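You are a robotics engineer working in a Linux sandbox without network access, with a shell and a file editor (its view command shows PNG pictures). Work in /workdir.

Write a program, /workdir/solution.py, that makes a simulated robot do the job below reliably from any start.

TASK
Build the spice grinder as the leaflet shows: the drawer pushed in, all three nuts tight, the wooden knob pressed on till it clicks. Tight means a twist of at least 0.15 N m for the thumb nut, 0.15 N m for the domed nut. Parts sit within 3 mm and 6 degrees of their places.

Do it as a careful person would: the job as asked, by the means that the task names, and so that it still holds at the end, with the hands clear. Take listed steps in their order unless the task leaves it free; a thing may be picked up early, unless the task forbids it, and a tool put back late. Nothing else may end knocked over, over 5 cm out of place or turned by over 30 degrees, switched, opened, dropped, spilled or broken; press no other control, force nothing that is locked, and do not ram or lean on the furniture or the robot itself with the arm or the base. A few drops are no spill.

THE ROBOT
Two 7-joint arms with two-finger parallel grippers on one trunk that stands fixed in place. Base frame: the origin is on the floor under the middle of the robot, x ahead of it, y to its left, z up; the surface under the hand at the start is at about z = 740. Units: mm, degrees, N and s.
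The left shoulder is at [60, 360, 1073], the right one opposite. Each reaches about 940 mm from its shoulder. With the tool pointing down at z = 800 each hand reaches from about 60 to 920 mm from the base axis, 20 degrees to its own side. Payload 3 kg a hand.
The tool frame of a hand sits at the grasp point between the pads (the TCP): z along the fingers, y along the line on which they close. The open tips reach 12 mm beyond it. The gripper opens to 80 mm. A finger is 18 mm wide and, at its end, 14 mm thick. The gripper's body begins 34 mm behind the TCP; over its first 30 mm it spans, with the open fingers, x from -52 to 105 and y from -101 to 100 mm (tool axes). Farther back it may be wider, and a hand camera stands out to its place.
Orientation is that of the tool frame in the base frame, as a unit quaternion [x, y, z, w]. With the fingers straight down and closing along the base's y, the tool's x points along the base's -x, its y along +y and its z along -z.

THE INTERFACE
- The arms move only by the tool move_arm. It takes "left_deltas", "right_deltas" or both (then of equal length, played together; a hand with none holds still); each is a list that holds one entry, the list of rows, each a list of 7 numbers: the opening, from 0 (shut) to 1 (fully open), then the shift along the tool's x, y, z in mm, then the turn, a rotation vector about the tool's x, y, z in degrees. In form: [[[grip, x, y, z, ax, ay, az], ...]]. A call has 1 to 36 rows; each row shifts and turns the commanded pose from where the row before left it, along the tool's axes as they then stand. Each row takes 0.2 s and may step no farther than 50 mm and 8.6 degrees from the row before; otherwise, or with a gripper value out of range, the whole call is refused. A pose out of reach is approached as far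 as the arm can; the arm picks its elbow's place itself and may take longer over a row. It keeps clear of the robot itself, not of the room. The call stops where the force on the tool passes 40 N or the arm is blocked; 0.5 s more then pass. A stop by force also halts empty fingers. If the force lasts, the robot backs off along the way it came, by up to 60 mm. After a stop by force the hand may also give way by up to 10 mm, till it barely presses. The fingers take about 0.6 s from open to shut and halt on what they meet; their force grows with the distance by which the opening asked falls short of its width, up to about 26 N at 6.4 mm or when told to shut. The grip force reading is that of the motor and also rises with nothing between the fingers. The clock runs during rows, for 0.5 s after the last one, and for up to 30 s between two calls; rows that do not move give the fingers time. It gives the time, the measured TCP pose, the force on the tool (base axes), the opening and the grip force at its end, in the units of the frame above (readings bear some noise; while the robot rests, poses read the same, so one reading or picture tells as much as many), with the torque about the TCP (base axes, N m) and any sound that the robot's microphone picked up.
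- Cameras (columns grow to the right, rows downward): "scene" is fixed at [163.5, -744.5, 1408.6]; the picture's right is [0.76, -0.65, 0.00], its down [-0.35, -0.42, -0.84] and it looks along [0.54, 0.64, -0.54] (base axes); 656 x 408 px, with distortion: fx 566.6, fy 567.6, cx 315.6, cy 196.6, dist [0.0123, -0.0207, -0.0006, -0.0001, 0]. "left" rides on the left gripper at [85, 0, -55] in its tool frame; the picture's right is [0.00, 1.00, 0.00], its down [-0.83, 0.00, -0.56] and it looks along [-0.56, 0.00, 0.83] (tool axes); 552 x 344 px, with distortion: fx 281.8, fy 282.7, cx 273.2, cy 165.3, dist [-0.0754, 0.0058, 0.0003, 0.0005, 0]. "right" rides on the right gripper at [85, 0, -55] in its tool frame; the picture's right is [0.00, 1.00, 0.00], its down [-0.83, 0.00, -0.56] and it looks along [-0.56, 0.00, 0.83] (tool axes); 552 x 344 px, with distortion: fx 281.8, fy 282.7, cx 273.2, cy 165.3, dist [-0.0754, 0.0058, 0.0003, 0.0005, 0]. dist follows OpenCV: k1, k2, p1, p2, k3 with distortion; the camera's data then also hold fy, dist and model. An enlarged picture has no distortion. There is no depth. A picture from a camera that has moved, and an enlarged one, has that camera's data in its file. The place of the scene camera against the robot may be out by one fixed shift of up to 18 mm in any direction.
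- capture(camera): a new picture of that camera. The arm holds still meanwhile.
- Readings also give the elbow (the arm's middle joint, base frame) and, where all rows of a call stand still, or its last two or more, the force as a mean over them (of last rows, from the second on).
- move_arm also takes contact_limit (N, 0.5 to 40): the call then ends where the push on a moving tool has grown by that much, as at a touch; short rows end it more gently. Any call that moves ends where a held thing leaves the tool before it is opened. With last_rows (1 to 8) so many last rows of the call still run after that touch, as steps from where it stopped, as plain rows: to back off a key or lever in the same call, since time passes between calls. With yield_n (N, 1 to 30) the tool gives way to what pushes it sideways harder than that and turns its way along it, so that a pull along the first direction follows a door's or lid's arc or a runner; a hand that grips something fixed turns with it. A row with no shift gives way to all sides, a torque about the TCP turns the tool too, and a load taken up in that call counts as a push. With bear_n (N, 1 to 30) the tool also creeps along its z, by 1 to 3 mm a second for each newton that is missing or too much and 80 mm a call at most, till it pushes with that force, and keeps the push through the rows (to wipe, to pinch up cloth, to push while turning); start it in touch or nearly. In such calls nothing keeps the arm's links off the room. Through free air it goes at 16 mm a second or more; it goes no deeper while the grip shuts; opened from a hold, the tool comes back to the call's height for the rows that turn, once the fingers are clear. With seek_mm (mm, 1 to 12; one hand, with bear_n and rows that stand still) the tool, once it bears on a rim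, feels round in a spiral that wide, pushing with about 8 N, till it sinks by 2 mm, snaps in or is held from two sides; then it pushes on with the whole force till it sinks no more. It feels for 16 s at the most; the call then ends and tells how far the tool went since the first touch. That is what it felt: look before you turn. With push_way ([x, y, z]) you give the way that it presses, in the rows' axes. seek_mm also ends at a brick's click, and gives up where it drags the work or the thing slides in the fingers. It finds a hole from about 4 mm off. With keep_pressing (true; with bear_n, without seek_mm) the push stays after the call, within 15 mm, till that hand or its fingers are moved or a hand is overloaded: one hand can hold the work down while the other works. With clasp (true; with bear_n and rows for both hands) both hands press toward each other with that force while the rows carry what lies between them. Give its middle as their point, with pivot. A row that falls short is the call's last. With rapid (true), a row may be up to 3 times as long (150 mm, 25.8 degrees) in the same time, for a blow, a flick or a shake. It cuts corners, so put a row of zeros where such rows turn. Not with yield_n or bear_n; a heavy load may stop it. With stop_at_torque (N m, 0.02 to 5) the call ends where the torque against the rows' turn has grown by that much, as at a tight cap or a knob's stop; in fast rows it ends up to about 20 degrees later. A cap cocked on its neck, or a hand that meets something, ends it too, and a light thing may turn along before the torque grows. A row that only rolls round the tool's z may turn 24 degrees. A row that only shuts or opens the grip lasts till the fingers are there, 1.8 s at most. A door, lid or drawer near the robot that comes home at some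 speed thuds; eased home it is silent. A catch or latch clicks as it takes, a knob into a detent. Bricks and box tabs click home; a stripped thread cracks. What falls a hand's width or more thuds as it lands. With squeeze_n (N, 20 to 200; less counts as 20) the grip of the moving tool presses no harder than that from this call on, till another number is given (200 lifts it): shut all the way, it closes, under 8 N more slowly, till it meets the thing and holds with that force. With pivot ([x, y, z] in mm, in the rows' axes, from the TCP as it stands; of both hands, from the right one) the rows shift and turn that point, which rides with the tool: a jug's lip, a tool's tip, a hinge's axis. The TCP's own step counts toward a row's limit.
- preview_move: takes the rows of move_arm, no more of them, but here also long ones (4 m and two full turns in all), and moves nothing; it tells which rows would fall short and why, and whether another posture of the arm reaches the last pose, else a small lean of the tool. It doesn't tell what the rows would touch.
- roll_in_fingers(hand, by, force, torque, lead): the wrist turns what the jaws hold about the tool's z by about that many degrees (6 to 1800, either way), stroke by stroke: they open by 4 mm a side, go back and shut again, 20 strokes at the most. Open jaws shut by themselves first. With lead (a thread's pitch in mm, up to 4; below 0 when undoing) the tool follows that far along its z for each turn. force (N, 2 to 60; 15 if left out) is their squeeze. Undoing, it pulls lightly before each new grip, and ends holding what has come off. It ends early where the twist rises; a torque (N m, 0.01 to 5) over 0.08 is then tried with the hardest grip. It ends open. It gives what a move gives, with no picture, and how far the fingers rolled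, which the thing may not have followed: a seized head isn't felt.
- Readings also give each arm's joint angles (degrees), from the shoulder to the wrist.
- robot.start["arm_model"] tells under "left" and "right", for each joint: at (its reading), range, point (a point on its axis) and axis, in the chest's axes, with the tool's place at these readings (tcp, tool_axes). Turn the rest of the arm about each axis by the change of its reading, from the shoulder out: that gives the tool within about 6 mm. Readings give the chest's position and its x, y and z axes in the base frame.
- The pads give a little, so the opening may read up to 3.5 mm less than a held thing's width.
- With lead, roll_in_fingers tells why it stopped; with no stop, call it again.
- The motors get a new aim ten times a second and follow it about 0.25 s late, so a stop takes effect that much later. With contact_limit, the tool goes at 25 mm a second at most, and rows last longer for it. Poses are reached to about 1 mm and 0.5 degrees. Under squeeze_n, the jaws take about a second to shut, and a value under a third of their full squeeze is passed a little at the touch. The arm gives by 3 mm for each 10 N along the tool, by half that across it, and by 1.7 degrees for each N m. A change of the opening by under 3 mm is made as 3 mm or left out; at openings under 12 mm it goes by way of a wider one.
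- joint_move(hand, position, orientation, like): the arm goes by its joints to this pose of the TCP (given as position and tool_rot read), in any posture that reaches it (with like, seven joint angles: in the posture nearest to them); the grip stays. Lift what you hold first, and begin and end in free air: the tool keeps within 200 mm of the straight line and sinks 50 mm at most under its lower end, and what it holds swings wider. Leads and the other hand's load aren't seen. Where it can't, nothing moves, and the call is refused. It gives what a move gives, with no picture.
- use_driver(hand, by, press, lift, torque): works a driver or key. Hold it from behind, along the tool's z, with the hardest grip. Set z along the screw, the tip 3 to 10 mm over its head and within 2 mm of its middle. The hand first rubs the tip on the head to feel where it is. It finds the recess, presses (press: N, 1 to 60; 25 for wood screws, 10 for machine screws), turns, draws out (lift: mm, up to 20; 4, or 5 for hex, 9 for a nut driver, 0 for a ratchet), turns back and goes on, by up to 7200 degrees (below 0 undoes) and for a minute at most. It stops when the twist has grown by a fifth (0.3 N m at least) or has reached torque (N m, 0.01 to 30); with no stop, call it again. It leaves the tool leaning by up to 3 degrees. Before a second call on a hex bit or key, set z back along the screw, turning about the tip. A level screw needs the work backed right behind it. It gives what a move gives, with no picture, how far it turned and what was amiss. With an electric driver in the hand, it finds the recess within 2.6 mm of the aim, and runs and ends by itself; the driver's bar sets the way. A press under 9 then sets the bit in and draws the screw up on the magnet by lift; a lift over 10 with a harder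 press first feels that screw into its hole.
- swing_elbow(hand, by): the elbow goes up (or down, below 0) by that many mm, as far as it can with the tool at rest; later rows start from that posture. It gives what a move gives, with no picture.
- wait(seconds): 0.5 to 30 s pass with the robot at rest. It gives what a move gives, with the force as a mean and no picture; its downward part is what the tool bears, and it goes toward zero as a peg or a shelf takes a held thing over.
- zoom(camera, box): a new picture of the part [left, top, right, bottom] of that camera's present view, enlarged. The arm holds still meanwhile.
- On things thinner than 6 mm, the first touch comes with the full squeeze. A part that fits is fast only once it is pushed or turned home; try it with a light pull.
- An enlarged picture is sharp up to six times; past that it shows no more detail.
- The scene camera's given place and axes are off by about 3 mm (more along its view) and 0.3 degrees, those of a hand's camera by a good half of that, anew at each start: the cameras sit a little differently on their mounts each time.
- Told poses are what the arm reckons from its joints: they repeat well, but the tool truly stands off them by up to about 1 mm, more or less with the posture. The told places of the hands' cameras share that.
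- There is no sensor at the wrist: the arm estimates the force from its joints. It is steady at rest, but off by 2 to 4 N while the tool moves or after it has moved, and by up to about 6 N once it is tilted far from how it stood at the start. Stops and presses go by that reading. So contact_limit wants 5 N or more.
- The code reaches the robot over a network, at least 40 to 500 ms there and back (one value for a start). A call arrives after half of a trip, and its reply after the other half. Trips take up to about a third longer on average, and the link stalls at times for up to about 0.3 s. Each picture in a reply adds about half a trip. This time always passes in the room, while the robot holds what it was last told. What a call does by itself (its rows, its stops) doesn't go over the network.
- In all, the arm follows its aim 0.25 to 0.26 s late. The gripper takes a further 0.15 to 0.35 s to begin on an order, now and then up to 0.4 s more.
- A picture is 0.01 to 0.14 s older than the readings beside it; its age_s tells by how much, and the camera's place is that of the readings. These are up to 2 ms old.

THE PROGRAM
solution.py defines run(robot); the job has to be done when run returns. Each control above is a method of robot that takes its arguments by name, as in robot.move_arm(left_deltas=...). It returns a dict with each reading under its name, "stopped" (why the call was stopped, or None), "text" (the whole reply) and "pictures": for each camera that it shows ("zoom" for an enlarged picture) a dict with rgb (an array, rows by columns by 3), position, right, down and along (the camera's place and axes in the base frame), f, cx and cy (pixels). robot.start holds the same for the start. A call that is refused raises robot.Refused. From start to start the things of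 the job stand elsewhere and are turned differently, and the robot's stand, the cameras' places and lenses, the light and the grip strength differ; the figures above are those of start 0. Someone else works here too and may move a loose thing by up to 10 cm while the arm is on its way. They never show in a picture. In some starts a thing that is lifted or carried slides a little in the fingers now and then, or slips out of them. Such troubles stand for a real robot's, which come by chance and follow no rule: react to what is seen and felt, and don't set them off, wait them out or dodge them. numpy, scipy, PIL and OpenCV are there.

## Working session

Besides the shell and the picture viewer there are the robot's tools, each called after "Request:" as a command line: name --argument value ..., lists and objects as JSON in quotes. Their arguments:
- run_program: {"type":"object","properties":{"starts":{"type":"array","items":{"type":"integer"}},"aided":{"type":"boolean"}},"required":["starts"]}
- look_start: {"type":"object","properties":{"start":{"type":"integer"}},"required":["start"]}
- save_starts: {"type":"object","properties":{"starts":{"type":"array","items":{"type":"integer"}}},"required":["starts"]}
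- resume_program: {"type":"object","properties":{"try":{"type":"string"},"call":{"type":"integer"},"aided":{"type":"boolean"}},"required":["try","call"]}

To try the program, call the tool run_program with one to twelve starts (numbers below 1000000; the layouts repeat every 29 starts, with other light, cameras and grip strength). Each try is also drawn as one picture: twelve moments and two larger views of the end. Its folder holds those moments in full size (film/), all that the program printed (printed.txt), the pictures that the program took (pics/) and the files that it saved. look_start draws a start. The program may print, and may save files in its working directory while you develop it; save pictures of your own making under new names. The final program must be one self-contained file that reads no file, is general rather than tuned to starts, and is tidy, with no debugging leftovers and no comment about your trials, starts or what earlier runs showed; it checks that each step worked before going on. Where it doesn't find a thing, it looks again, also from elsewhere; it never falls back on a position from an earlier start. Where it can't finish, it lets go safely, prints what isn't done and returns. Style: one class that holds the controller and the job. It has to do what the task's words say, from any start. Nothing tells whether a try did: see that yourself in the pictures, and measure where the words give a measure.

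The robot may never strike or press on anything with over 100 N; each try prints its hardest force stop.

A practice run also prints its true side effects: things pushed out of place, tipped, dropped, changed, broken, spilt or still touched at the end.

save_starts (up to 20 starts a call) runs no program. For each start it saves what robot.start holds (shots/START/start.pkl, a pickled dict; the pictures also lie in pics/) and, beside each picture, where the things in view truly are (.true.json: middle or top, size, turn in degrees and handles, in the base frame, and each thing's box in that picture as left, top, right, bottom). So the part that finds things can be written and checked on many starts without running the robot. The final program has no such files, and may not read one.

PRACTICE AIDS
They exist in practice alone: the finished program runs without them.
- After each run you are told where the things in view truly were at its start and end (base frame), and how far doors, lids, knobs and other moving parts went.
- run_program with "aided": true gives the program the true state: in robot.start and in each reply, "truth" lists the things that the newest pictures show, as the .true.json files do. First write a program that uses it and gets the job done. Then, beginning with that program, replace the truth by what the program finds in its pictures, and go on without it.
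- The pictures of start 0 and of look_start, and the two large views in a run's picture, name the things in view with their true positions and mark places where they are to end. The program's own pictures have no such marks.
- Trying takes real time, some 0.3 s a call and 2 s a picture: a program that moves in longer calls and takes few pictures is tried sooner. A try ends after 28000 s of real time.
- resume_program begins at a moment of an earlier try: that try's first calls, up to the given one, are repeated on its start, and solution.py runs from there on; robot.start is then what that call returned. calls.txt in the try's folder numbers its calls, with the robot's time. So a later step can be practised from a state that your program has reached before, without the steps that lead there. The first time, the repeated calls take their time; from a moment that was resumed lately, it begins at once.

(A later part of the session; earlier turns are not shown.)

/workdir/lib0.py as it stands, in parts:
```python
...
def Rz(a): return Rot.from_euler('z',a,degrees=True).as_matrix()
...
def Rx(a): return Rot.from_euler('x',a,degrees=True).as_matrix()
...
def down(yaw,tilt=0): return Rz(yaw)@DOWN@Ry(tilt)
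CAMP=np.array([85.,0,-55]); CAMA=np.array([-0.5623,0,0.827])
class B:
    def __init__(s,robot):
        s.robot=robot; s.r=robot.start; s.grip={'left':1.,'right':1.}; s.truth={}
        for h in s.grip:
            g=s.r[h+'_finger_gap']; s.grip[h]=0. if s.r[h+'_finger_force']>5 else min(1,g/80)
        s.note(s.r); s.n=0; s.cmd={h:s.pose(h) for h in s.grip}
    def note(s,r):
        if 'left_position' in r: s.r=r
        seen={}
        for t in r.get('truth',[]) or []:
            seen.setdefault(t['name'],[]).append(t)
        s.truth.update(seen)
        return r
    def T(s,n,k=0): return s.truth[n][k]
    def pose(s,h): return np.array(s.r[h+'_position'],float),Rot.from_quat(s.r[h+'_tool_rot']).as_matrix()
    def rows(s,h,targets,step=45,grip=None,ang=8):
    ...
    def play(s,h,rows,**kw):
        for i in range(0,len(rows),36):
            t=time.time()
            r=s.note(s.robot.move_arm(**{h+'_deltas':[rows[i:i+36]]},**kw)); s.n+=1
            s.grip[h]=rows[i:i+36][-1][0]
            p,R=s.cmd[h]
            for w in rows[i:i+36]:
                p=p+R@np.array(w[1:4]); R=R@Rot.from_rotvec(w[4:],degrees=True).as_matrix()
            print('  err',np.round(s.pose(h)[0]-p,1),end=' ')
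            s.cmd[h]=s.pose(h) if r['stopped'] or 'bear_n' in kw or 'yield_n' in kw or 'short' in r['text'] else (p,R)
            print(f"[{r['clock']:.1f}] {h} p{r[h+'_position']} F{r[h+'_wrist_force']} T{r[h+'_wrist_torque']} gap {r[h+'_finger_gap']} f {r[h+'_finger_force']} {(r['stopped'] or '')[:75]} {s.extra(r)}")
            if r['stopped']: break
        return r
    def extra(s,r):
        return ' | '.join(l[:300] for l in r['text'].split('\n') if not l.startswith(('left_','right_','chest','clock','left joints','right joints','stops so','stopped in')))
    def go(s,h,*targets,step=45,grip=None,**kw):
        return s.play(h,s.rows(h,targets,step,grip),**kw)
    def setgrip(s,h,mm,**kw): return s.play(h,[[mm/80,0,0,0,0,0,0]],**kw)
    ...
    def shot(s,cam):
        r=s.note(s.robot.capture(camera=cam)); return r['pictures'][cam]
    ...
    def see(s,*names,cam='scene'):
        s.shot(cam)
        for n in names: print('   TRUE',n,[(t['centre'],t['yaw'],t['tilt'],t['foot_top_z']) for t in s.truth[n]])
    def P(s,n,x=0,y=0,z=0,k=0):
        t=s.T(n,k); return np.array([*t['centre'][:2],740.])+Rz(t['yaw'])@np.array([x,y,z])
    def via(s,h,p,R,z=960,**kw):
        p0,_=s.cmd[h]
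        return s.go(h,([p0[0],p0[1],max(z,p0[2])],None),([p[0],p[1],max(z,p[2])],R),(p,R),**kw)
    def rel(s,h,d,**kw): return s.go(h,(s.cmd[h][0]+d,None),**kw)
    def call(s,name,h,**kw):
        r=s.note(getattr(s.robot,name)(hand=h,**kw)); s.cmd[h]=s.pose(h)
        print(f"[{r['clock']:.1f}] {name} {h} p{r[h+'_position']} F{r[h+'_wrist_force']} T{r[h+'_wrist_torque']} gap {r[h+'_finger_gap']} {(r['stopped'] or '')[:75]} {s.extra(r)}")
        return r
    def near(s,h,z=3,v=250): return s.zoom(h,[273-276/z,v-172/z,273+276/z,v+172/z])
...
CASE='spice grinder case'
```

View /workdir/m1.png

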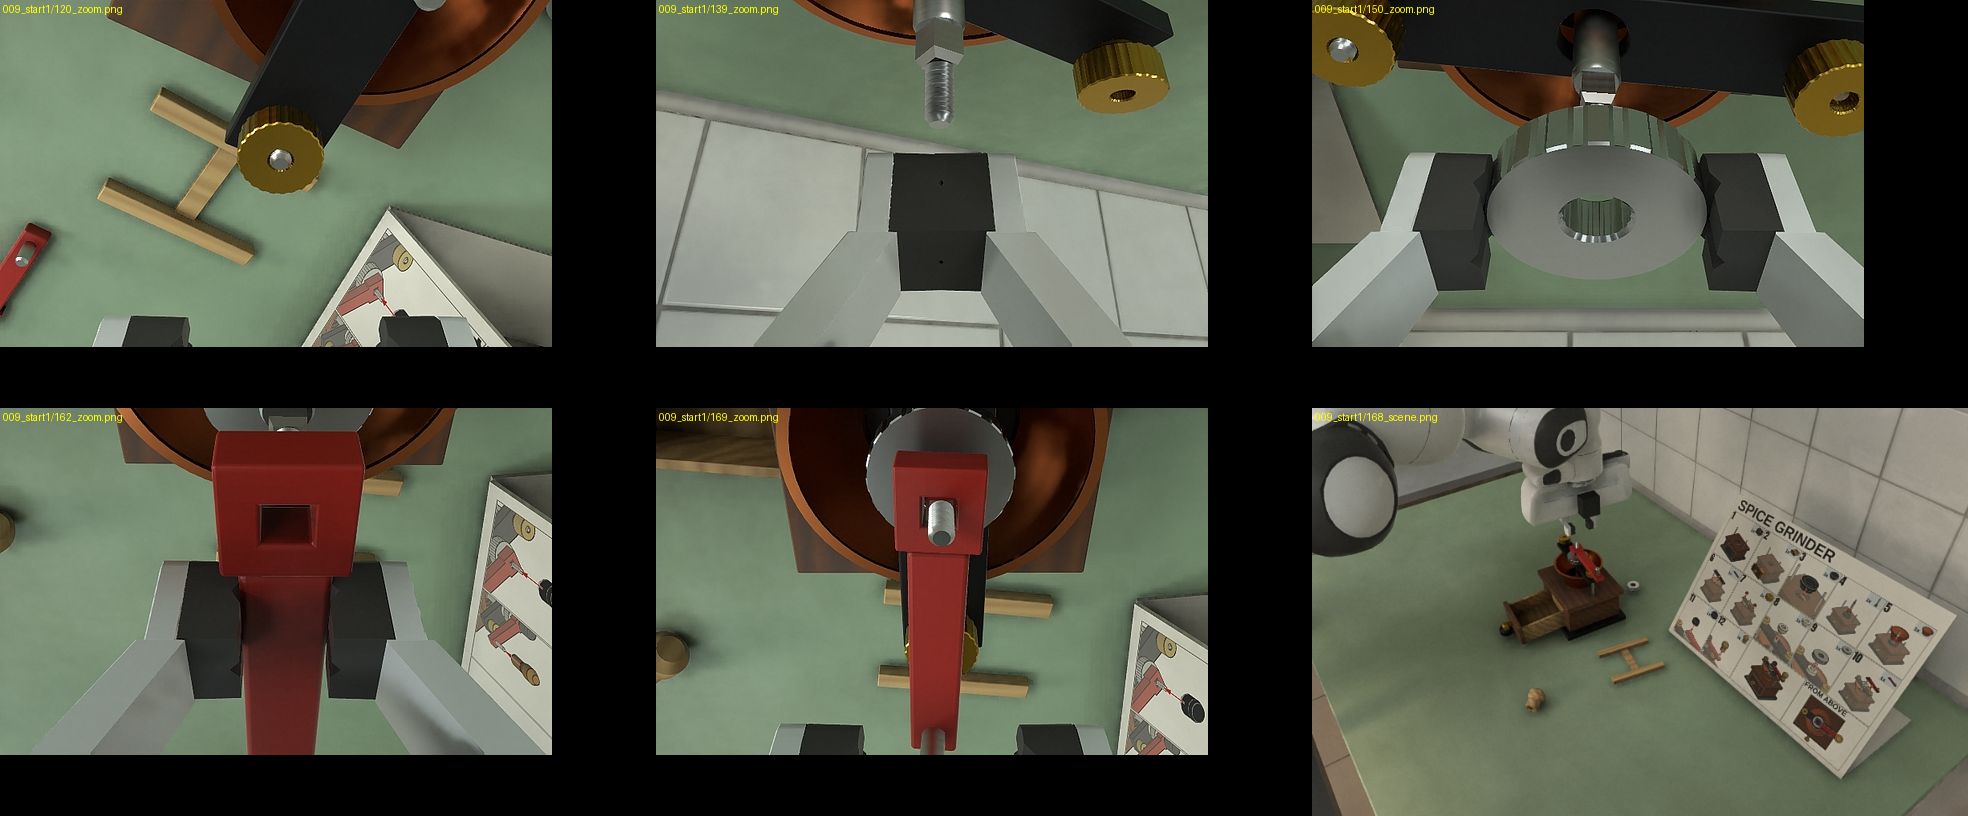

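```bash
cd /workdir
tail -1 runs/009_start1/calls.txt; cat > e1.py <<'E'
def run(robot):
    b=B(robot); h='right'; b.shot('scene')
    cy=b.T(CASE)['yaw']; N='domed nut'
    b.go(h,([500,-100,980],down(0)))
    b.via(h,b.P(N,0,0,0)+Z*60,down(-90),grip=0.5,z=960); b.rel(h,-Z*45,step=10); b.setgrip(h,0); b.see(N)
    b.via(h,b.P(CASE,0,0,178+15),down(0),z=980); b.near(h,2)
    b.rel(h,-Z*22,step=3,contact_limit=6); b.see(N,'red crank','cone shaft')
    for i in range(3):
        r=b.call('roll_in_fingers',h,by=720,force=15,torque=0.25,lead=1.0); b.see(N,'red crank','cone shaft')
    b.grip[h]=36/80; b.rel(h,Z*70)
    N='wooden knob'; t=b.T(N); c=np.array(t['centre']); a=Rz(38)@np.array([np.cos(.175),0,np.sin(.175)])
    R=down(38,-45); print(R)
    if R[2,0]<0: print('cam low')
    b.go(h,([500,-150,950],down(0)))
    for R in (down(38,45),down(38-180,-45)):
        print(R.round(2))
        print(robot.preview_move(right_deltas=[b.rows(h,[(c+Z*5,R)],step=1000,ang=170)])['text'])
E
cat lib0.py e1.py > solution.py
```

```text
146 401.2 s zoom
```

Request:
resume_program --try "009_start1" --call 146 --aided true

```text
start 1: the program ran to its end; ended at 427 s after 20 calls; force stops 2, the hardest at 58 N; side effects: none; picture: runs/010_start1/film.png
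truly, at the start (base frame, mm): spice grinder case middle [707.0, 21.0, 813.0], turned -96.0 degrees; grinder drawer middle [674.0, 173.0, 762.0], turned -89.0 degrees; grinding ring middle [474.0, 0.0, 751.0], turned 90.0 degrees; cone shaft middle [759.0, 292.0, 791.0], turned -108.0 degrees; copper hopper middle [505.0, 264.0, 761.0], turned 15.0 degrees; iron bridge middle [729.0, -166.0, 754.0], turned -102.0 degrees; white bushing middle [835.0, 12.0, 747.0], turned -68.0 degrees; notched collar middle [745.0, -362.0, 744.0], turned 55.0 degrees; red crank middle [596.0, -285.0, 752.0], turned 74.0 degrees; thumb nut middle [529.0, -314.0, 747.0], turned 17.0 degrees; thumb nut middle [579.0, -118.0, 747.0], turned 94.0 degrees; domed nut middle [546.0, 50.0, 749.0], turned 24.0 degrees; wooden knob middle [504.0, -146.0, 754.0], turned -142.0 degrees; grinder parts rest middle [702.0, -160.0, 745.0], turned -102.0 degrees; leaflet middle [909.0, -348.0, 873.0], turned -90.0 degrees
truly, at the end (base frame, mm): spice grinder case middle [706.0, 21.0, 813.0], turned -96.0 degrees; grinder drawer middle [587.0, 31.0, 769.0], turned -93.0 degrees; grinding ring middle [706.0, 21.0, 821.0], turned 45.0 degrees; cone shaft middle [706.0, 21.0, 861.0], turned -96.0 degrees; copper hopper middle [706.0, 21.0, 844.0], turned 99.0 degrees; iron bridge middle [707.0, 20.0, 869.0], turned -96.0 degrees; white bushing middle [835.0, 12.0, 747.0], turned -68.0 degrees; notched collar middle [706.0, 21.0, 877.0], turned 53.0 degrees; red crank middle [700.0, -23.0, 901.0], turned -97.0 degrees; thumb nut middle [713.0, 80.0, 883.0], turned 108.0 degrees; thumb nut middle [700.0, -39.0, 878.0], turned 179.0 degrees; domed nut middle [534.0, 53.0, 749.0], turned 30.0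 degrees; wooden knob middle [504.0, -146.0, 754.0], turned -142.0 degrees; grinder parts rest middle [702.0, -160.0, 745.0], turned -103.0 degrees
 749.0], 30.0, 0, [740.0, 759.0])]
  err [1.1 0.9 1.2] [415.3] right p[707.1, 21.9, 934.2] F[0.3, -1.0, -1.6] T[0.16, 0.01, 0.23] gap 0.0 f 32.5  
  err [ 1.4  0.9 15. ] [417.0] right p[707.4, 21.9, 926.0] F[0.3, -0.6, 0.9] T[-0.06, -0.11, 0.14] gap 0.0 f 32.6 stopped in row 5 (right hand): the force on the tool changed by as much as  
   TRUE domed nut [([534.0, 53.0, 749.0], 30.0, 0, [740.0, 759.0])]
   TRUE red crank [([700.0, -23.0, 901.0], -97.0, 4, [884.0, 917.0])]
   TRUE cone shaft [([706.0, 21.0, 861.0], -96.0, 0, [810.0, 913.0])]
[419.2] roll_in_fingers right p[707.3, 22.0, 926.0] F[0.4, -0.8, 0.6] T[-0.05, -0.12, 0.15] gap 0.0 the jaws are shut, and hold nothing fingers rolled: 0.0 | strokes: 0 | stopped: the jaws are shut, and hold nothing
   TRUE domed nut [([534.0, 53.0, 749.0], 30.0, 0, [740.0, 759.0])]
   TRUE red crank [([700.0, -22.0, 901.0], -97.0, 4, [884.0, 917.0])]
   TRUE cone shaft [([706.0, 21.0, 861.0], -96.0, 0, [810.0, 913.0])]
[421.3] roll_in_fingers right p[707.3, 22.0, 926.0] F[0.4, -0.7, 0.4] T[-0.05, -0.13, 0.16] gap 0.0 the jaws are shut, and hold nothing fingers rolled: 0.0 | strokes: 0 | stopped: the jaws are shut, and hold nothing
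   TRUE domed nut [([534.0, 53.0, 749.0], 30.0, 0, [740.0, 759.0])]
   TRUE red crank [([700.0, -22.0, 901.0], -97.0, 4, [884.0, 917.0])]
   TRUE cone shaft [([706.0, 21.0, 861.0], -96.0, 0, [810.0, 913.0])]
[423.4] roll_in_fingers right p[707.3, 22.0, 926.0] F[0.4, -0.7, 0.5] T[-0.05, -0.12, 0.15] gap 0.0 the jaws are shut, and hold nothing fingers rolled: 0.0 | strokes: 0 | stopped: the jaws are shut, and hold nothing
   TRUE domed nut [([534.0, 53.0, 749.0], 30.0, 0, [740.0, 759.0])]
   TRUE red crank [([700.0, -23.0, 901.0], -97.0, 4, [884.0, 917.0])]
   TRUE cone shaft [([706.0, 21.0, 861.0], -96.0, 0, [810.0, 913.0])]
  err [-0.1 -1.   0.1] [425.0] right p[707.2, 21.0, 996.1] F[1.0, 0.4, -0.9] T[0.1, 0.18, -0.01] gap 35.8 f 0.0  
[[-0.55720775 -0.61566148  0.55720775]
 [-0.4353384   0.78801075  0.4353384 ]
 [-0.70710678  0.         -0.70710678]]
cam low
  err [-0.3 -1.  -0.2] [427.1] right p[499.7, -151.0, 949.8] F[0.3, -0.4, -1.2] T[0.09, -0.05, 0.06] gap 35.8 f 0.1  
[[-0.56 -0.62 -0.56]
 [-0.44  0.79 -0.44]
 [ 0.71  0.   -0.71]]
every row is in reach
[[ 0.56  0.62 -0.56]
 [ 0.44 -0.79 -0.44]
 [-0.71  0.   -0.71]]
right hand would fall short: row 1 (row 1: joint 2, 7 at its end (1 is at the shoulder); short by 14.0 mm and 10.0 degrees; another posture of the arm reaches the last pose)
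```

```bash
cd /workdir; python - <<'E'
s=open('lib0.py').read()
s=s.replace("""            print(f"[{r['clock']:.1f}] {h} p""","""            if r['stopped'] or s.extra(r) or s.verbose: print(f"[{r['clock']:.1f}] {h} p""").replace("            print('  err',np.round(s.pose(h)[0]-p,1),end=' ')\n","").replace("class B:\n","class B:\n    verbose=False\n")
open('lib0.py','w').write(s)
E
cat > e1.py <<'E'
def run(robot):
    b=B(robot); h='right'
    b.go('left',([450,400,1050],down(0)))
    for N,g,w,dst in (('domed nut',15,26,(430,-280)),('grinding ring',23,52,(430,-380))):
        b.via(h,b.P(N,0,0,50),down(0),grip=(w+16)/80,z=900); b.rel(h,-Z*(50-g),step=10); b.setgrip(h,0)
        b.via(h,np.array([*dst,740+g+.5]),down(0),z=830); b.setgrip(h,w+12); b.rel(h,Z*60)
    b.shot(h)
    b.go(h,([450,-400,1050],down(0))); h='left'
    cy=b.T(CASE)['yaw']
    b.via(h,b.P(CASE,0,-41,110),down(cy),grip=52/80,z=930); b.rel(h,-Z*30,step=10); b.verbose=True; b.setgrip(h,0); b.shot(h)
    b.rel(h,Z*15,step=5); b.see(CASE); b.rel(h,Z*30,step=10); b.see(CASE)
    c=np.array([660,10,740.]); 
    b.go(h,(c+Rz(-60)@[0,-41,125],down(-60)),(c+Rz(-90)@[0,-41,125],down(-90)),step=20); b.see(CASE)
    b.rel(h,-Z*50,step=5,contact_limit=15); b.see(CASE); b.setgrip(h,52); b.rel(h,Z*100); b.see(CASE); b.verbose=False
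    D='grinder drawer'; y=b.T(D)['yaw']; cy=b.T(CASE)['yaw']
    b.via(h,b.P(D,0,-40,70),down(y),grip=0.35,z=930)
    b.rel(h,-Z*24.5,step=10); b.setgrip(h,0); b.rel(h,Z*60)
    b.via(h,b.P(CASE,0,-180,45.5+15.5),down(cy),z=870); b.see(D)
    b.go(h,(b.P(CASE,0,-95,45.5+15.5),None),step=5,contact_limit=8)
    b.see(D,CASE); b.setgrip(h,20); b.rel(h,Z*50); b.see(D)
    b.via(h,b.P(CASE,0,-150,46),down(cy+90),z=870,grip=0)
    b.go(h,(b.P(CASE,0,-85,46),None),step=5,contact_limit=8)
    b.see(D,CASE); b.shot(h)
    b.go(h,(b.P(CASE,0,-150,46),None))
    b.go(h,([450,400,1050],down(0))); h='right'
    N='grinding ring'
    b.via(h,b.P(N,0,0,45),down(0),grip=0.85,z=850); b.rel(h,-Z*22,step=10); b.setgrip(h,0)
    b.via(h,b.P(CASE,0,0,23+82+15),down(cy+90),z=930)
    b.rel(h,-Z*30,step=5,contact_limit=8); b.see(N); b.setgrip(h,62); b.rel(h,Z*80)
    b.go(h,([450,-400,1050],down(0))); h='left'
    N='cone shaft'; y=b.T(N)['yaw']
    b.via(h,b.P(N,0,0,120),down(y+90),grip=0.4,z=950); b.rel(h,-Z*45,step=10); b.setgrip(h,0)
    b.via(h,b.P(CASE,0,0,75+100),down(cy+90),z=980)
    b.rel(h,-Z*40,step=5,contact_limit=8); b.see(N); b.setgrip(h,30); b.rel(h,Z*60)
    N='copper hopper'; b.go(h,([600,300,1000],down(0)));b.shot(h)
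    c=b.P(N); R=down(0)@Rx(29.5)
    out=np.array([0,1,0]); g=out*43.5+Z*36.5
    b.via(h,c+g-R[:,2]*30,R,grip=0.25,z=880); b.go(h,(c+g,R),step=10); b.setgrip(h,0); a=90
    b.via(h,b.P(CASE,0,0,82+25)+Rz(a)@g,Rz(a)@R,z=975)
    b.rel(h,-Z*30,step=5,contact_limit=8); b.see(N); b.setgrip(h,16); b.rel(h,-b.cmd[h][1][:,2]*40)
    b.go(h,([600,200,1000],down(0)),([450,400,1050],down(0)))
    h='right'; N='iron bridge'; y=b.T(N)['yaw']
    b.via(h,b.P(N,29,0,60),down(y),grip=0.55,z=900); b.rel(h,-Z*37,step=10); b.setgrip(h,0)
    b.via(h,b.P(CASE,29,0,147+13+5),down(cy),z=950)
    b.rel(h,-Z*32,step=4,contact_limit=8); b.see(N); b.setgrip(h,40); b.rel(h,Z*60); b.see(N)
    for N,zb,g,w in (('white bushing',126,19,26),('notched collar',141,14,40)):
        R=down(0)
        if N[0]=='w': R=down(27,-15)
        b.via(h,b.P(N,0,0,45),R,grip=(w+16)/80,z=990); b.rel(h,-Z*(45-g),step=10); b.setgrip(h,0)
        b.via(h,b.P(CASE,0,0,177+g),R,z=990)
        b.go(h,(b.P(CASE,0,0,zb+g-4),None),step=4,contact_limit=7); b.see(N); b.setgrip(h,w+10); b.rel(h,Z*60); b.see(N)
    N='red crank'; y=b.T(N)['yaw']
    b.via(h,b.P(N,-20,0,45),down(y),grip=30/80,z=960); b.rel(h,-Z*(45-13.5),step=10); b.setgrip(h,0); b.rel(h,Z*210)
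    b.go(h,(b.P(CASE,23,0,230),down(y-90)),(b.P(CASE,23,0,230),down(cy)),(b.P(CASE,23,0,177+13.5),None)); b.see(N,'cone shaft')
    b.go(h,(b.P(CASE,23,0,150+13.5-3),None),step=4,contact_limit=7); b.see(N); b.setgrip(h,28); b.rel(h,Z*60); b.see(N)
    N='domed nut'
    b.via(h,b.P(N,0,0,60),down(0),grip=0.5,z=960); b.rel(h,-Z*45,step=10); b.setgrip(h,0)
    b.via(h,b.P(CASE,0,0,178+15),down(0),z=980); b.near(h,2)
    b.rel(h,-Z*22,step=3,contact_limit=6); b.see(N,'red crank','cone shaft')
    for i in range(2):
        r=b.call('roll_in_fingers',h,by=360,force=15,torque=0.25,lead=1.0); b.see(N,'red crank','cone shaft')
E
cat lib0.py e1.py > solution.py
```

```text
(no output)
```

Request:
run_program --starts '[1]' --aided true

```text
start 1: the program ran to its end; ended at 220 s after 124 calls; force stops 0; side effects: none; picture: runs/011_start1/film.png
truly, at the start (base frame, mm): spice grinder case middle [707.0, 21.0, 813.0], turned -96.0 degrees; grinder drawer middle [674.0, 173.0, 762.0], turned -89.0 degrees; grinding ring middle [474.0, 0.0, 751.0], turned 90.0 degrees; cone shaft middle [759.0, 292.0, 791.0], turned -108.0 degrees; copper hopper middle [505.0, 264.0, 761.0], turned 15.0 degrees; iron bridge middle [729.0, -166.0, 754.0], turned -102.0 degrees; white bushing middle [835.0, 12.0, 747.0], turned -68.0 degrees; notched collar middle [745.0, -362.0, 744.0], turned 55.0 degrees; red crank middle [596.0, -285.0, 752.0], turned 74.0 degrees; thumb nut middle [529.0, -314.0, 747.0], turned 17.0 degrees; thumb nut middle [579.0, -118.0, 747.0], turned 94.0 degrees; domed nut middle [546.0, 50.0, 749.0], turned 24.0 degrees; wooden knob middle [504.0, -146.0, 754.0], turned -142.0 degrees; grinder parts rest middle [702.0, -160.0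, 745.0], turned -102.0 degrees; leaflet middle [909.0, -348.0, 873.0], turned -90.0 degrees
truly, at the end (base frame, mm): spice grinder case middle [657.0, 1.0, 813.0], turned -87.0 degrees; grinder drawer middle [519.0, 5.0, 762.0], turned -85.0 degrees; grinding ring middle [656.0, 1.0, 821.0], turned 89.0 degrees; cone shaft middle [648.0, 1.0, 862.0], turned -92.0 degrees; copper hopper middle [656.0, 0.0, 843.0], turned 104.0 degrees; iron bridge middle [648.0, 1.0, 868.0], turned -96.0 degrees; white bushing middle [835.0, 12.0, 747.0], turned -68.0 degrees; notched collar middle [646.0, 1.0, 877.0], turned 54.0 degrees; red crank middle [598.0, 2.0, 893.0], turned 178.0 degrees; thumb nut middle [529.0, -314.0, 747.0], turned 17.0 degrees; thumb nut middle [579.0, -118.0, 747.0], turned 94.0 degrees; domed nut middle [515.0, 24.0, 757.0], turned -81.0 degrees; wooden knob middle [504.0, -146.0, 754.0], turned -142.0 degrees; grinder parts rest middle [701.0, -159.0, 745.0], turned -103.0 degrees; leaflet middle [909.0, -348.0, 873.0], turned -90.0 degrees
2.3] right p[824.6, 10.8, 989.3] F[0.8, 0.4, -0.9] T[-0.22, -0.02, 0.12] gap 42.6 f 0.1  right hand out of reach, approached as far as the arm can: row 16 (row 16: the arm is stretched; short by 10.0 mm and 6.0 degrees)
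[139.2] right p[657.6, 1.5, 927.0] F[0.6, 0.7, 1.7] T[-0.26, 0.1, 0.02] gap 0.0 f 33.8 stopped in row 5 (right hand): the force on the tool changed by as much as  
   TRUE white bushing [([835.0, 12.0, 747.0], -68.0, 0, [740.0, 755.0])]
   TRUE white bushing [([835.0, 12.0, 747.0], -68.0, 0, [740.0, 755.0])]
[153.5] right p[656.2, 1.3, 908.8] F[0.8, 0.0, 1.2] T[0.04, 0.23, 0.25] gap 38.7 f 43.0 stopped in row 8 (right hand): the force on the tool changed by as much as  
   TRUE notched collar [([655.0, 1.0, 899.0], 54.0, 0, [895.0, 904.0])]
   TRUE notched collar [([655.0, 1.0, 899.0], 54.0, 0, [895.0, 904.0])]
   TRUE red crank [([657.0, -43.0, 929.0], -90.0, 0, [916.0, 942.0])]
   TRUE cone shaft [([656.0, 2.0, 861.0], -90.0, 0, [810.0, 913.0])]
[170.9] right p[658.3, -22.2, 917.4] F[0.4, -0.8, 2.0] T[0.05, 0.0, 0.17] gap 15.0 f 43.4 stopped in row 6 (right hand): the force on the tool changed by as much as  
   TRUE red crank [([658.0, -43.0, 916.0], -91.0, 0, [904.0, 929.0])]
   TRUE red crank [([657.0, -44.0, 912.0], -90.0, 10, [890.0, 934.0])]
[185.6] right p[656.4, 0.6, 928.3] F[0.6, 0.0, 0.8] T[-0.11, 0.03, 0.27] gap 24.0 f 43.7 stopped in row 4 (right hand): the force on the tool changed by as much as  
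   TRUE domed nut [([657.0, 1.0, 923.0], 24.0, 1, [913.0, 932.0])]
   TRUE red crank [([658.0, -42.0, 916.0], -90.0, 0, [904.0, 929.0])]
   TRUE cone shaft [([656.0, 2.0, 861.0], -90.0, 0, [810.0, 913.0])]
[218.2] roll_in_fingers right p[656.5, 0.9, 926.2] F[-1.0, -0.8, 0.5] T[0.13, -0.18, 0.13] gap 0.0 the grip shut on nothing heard: thud | fingers rolled: 260.0 | strokes: 2 | stopped: the grip shut on nothing
   TRUE domed nut [([515.0, 24.0, 757.0], -81.0, 84, [740.0, 775.0])]
   TRUE red crank [([598.0, 2.0, 893.0], 178.0, 22, [861.0, 925.0])]
   TRUE cone shaft [([648.0, 1.0, 862.0], -92.0, 10, [809.0, 915.0])]
[220.3] roll_in_fingers right p[656.5, 0.9, 926.2] F[-0.9, -0.8, 0.5] T[0.13, -0.17, 0.13] gap 0.0 the jaws are shut, and hold nothing fingers rolled: 0.0 | strokes: 0 | stopped: the jaws are shut, and hold nothing
   TRUE domed nut [([515.0, 24.0, 757.0], -81.0, 84, [740.0, 775.0])]
   TRUE red crank [([598.0, 2.0, 893.0], 178.0, 22, [861.0, 925.0])]
   TRUE cone shaft [([648.0, 1.0, 862.0], -92.0, 10, [809.0, 915.0])]
```

```bash
cd /workdir; P=$(ls -d runs/* | tail -1); echo $P; head -c 4200 $P/printed.txt; tail -1 $P/calls.txt
```

```text
runs/011_start1
[32.9] left p[666.4, 25.3, 822.0] F[-2.9, 1.0, 2.9] T[-0.17, -0.83, 0.36] gap 42.9 f 42.9  
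[34.1] left p[666.0, 25.5, 828.5] F[1.2, -0.2, -17.2] T[0.04, 0.67, 0.03] gap 42.9 f 43.4  
   TRUE spice grinder case [([706.0, 21.0, 819.0], -96.0, 1, [744.0, 894.0])]
[35.4] left p[665.9, 25.3, 864.7] F[0.3, 1.0, -17.3] T[-0.21, 0.65, 0.32] gap 42.9 f 43.3  
   TRUE spice grinder case [([706.0, 21.0, 855.0], -96.0, 1, [781.0, 930.0])]
[37.8] left p[618.8, 10.0, 864.5] F[0.8, -1.1, -17.5] T[0.0, 0.63, 0.12] gap 42.9 f 43.0  
   TRUE spice grinder case [([660.0, 11.0, 856.0], -90.0, 1, [781.0, 930.0])]
[40.8] left p[618.6, 9.6, 822.4] F[0.2, 0.1, -14.4] T[-0.13, 0.5, 0.07] gap 42.9 f 42.4 stopped in row 10 (left hand): the force on the tool changed by as much as  
   TRUE spice grinder case [([659.0, 10.0, 814.0], -90.0, 0, [740.0, 887.0])]
[42.3] left p[619.2, 9.8, 822.6] F[-0.1, -0.8, -0.8] T[0.2, -0.21, 0.11] gap 51.8 f 0.0  
[43.4] left p[619.8, 10.0, 922.4] F[0.8, 0.0, -1.3] T[-0.04, 0.0, 0.09] gap 51.8 f 0.1  
   TRUE spice grinder case [([659.0, 10.0, 813.0], -90.0, 0, [740.0, 887.0])]
   TRUE grinder drawer [([518.0, 10.0, 780.0], -90.0, 1, [756.0, 804.0])]
[53.3] left p[495.5, 6.3, 800.5] F[0.0, -0.6, -1.8] T[-0.08, -0.04, 0.02] gap 8.6 f 43.2 stopped in row 6 (left hand): the force on the tool changed by as much as w 
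   TRUE grinder drawer [([534.0, 8.0, 778.0], -90.0, 1, [755.0, 802.0])]
   TRUE spice grinder case [([657.0, 1.0, 813.0], -87.0, 0, [740.0, 887.0])]
   TRUE grinder drawer [([532.0, 8.0, 768.0], -89.0, 8, [737.0, 800.0])]
   TRUE grinder drawer [([532.0, 8.0, 768.0], -89.0, 8, [737.0, 800.0])]
   TRUE spice grinder case [([657.0, 1.0, 813.0], -87.0, 0, [740.0, 887.0])]
[76.6] right p[656.5, 2.0, 853.9] F[1.1, 1.6, 2.0] T[-0.29, -0.09, 0.0] gap 51.5 f 43.1 stopped in row 4 (right hand): the force on the tool changed by as much as  
   TRUE grinding ring [([656.0, 2.0, 841.0], 90.0, 0, [830.0, 852.0])]
[93.2] left p[655.3, 1.2, 885.5] F[0.6, -0.2, -0.6] T[-0.17, 0.12, 0.01] gap 10.9 f 43.6 stopped in row 8 (left hand): the force on the tool changed by as much as w 
   TRUE cone shaft [([759.0, 292.0, 791.0], -108.0, 0, [740.0, 843.0])]
[108.6] left p[613.7, 0.5, 858.2] F[0.9, 0.0, -0.2] T[-0.2, -0.02, 0.13] gap 3.5 f 42.7 stopped in row 6 (left hand): the force on the tool changed by as much as w 
   TRUE copper hopper [([657.0, 1.0, 843.0], 104.0, 0, [822.0, 865.0])]
[125.9] right p[657.8, -27.3, 901.1] F[-0.7, 0.3, -0.6] T[0.35, 0.09, 0.01] gap 27.8 f 42.5 stopped in row 4 (right hand): the force on the tool changed by as much as  
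   TRUE iron bridge [([658.0, 2.0, 891.0], -91.0, 0, [887.0, 895.0])]
   TRUE iron bridge [([658.0, 2.0, 891.0], -91.0, 0, [887.0, 895.0])]
[132.3] right p[824.6, 10.8, 989.3] F[0.8, 0.4, -0.9] T[-0.22, -0.02, 0.12] gap 42.6 f 0.1  right hand out of reach, approached as far as the arm can: row 16 (row 16: the arm is stretched; short by 10.0 mm and 6.0 degrees)
[139.2] right p[657.6, 1.5, 927.0] F[0.6, 0.7, 1.7] T[-0.26, 0.1, 0.02] gap 0.0 f 33.8 stopped in row 5 (right hand): the force on the tool changed by as much as  
   TRUE white bushing [([835.0, 12.0, 747.0], -68.0, 0, [740.0, 755.0])]
   TRUE white bushing [([835.0, 12.0, 747.0], -68.0, 0, [740.0, 755.0])]
[153.5] right p[656.2, 1.3, 908.8] F[0.8, 0.0, 1.2] T[0.04, 0.23, 0.25] gap 38.7 f 43.0 stopped in row 8 (right hand): the force on the tool changed by as much as  
   TRUE notched collar [([655.0, 1.0, 899.0], 54.0, 0, [895.0, 904.0])]
   TRUE notched collar [([655.0, 1.0, 899.0], 54.0, 0, [895.0, 904.0])]
   TRUE red crank [([657.0, -43.0, 929.0], -90.0, 0, [916.0, 942.0])]
   TRUE cone shaft [([656.0, 2.0, 861.0], -90.0, 0, [810.0, 913.0])]
[170.9] right p[658.3, -22.2, 917.4] F[0.4, -0.8, 2.0] T[0.05, 0.0, 0.17] gap 15.0 f 43.4 stopped in row 6 (right hand): the force on the tool changed by as much as  
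   TRUE red crank [([658.0, -43.0, 916.0], -91.0, 0, [904.0, 929.0])]
   TRUE red crank [([657.0, -44.0, 912.0], -90.0, 10, [890.0, 934.0])]
[185.6] right p[656.4, 0.6, 928.3] F[0.6, 0.0, 0.8] T[-0.11, 0.03, 0.27] gap 24.0 f 43.7 stopped in row 4 (right hand): the force on the tool changed by as much as  
   TRUE dom124 220.3 s capture
```

```bash
cd /workdir
cat > e1.py <<'E'
def run(robot):
    b=B(robot)
    for x,t,yl,yr in ((480,20,380,-60),(690,0,380,-60),(690,0,120,-330),(480,20,120,-330)):
        L=b.rows('left',[([x,yl,1020],down(0,t))]); R=b.rows('right',[([x,yr,1020],down(0,t))])
        n=max(len(L),len(R)); pad=[[1,0,0,0,0,0,0]]
        r=b.note(robot.move_arm(left_deltas=[L+pad*(n+1-len(L))],right_deltas=[R+pad*(n+1-len(R))]))
        b.cmd={'left':(np.array([x,yl,1020.]),down(0,t)),'right':(np.array([x,yr,1020.]),down(0,t))}
        if r['stopped'] or b.extra(r): print(r['stopped'],b.extra(r))
        for h in ('left','right'):
            b.shot(h); print('POSE',h,r[h+'_position'],r[h+'_tool_rot'],r[h+'_joint angles'])
    json.dump(b.truth,open('truth.json','w'))
E
cat lib0.py e1.py > solution.py
```

```text
(no output)
```

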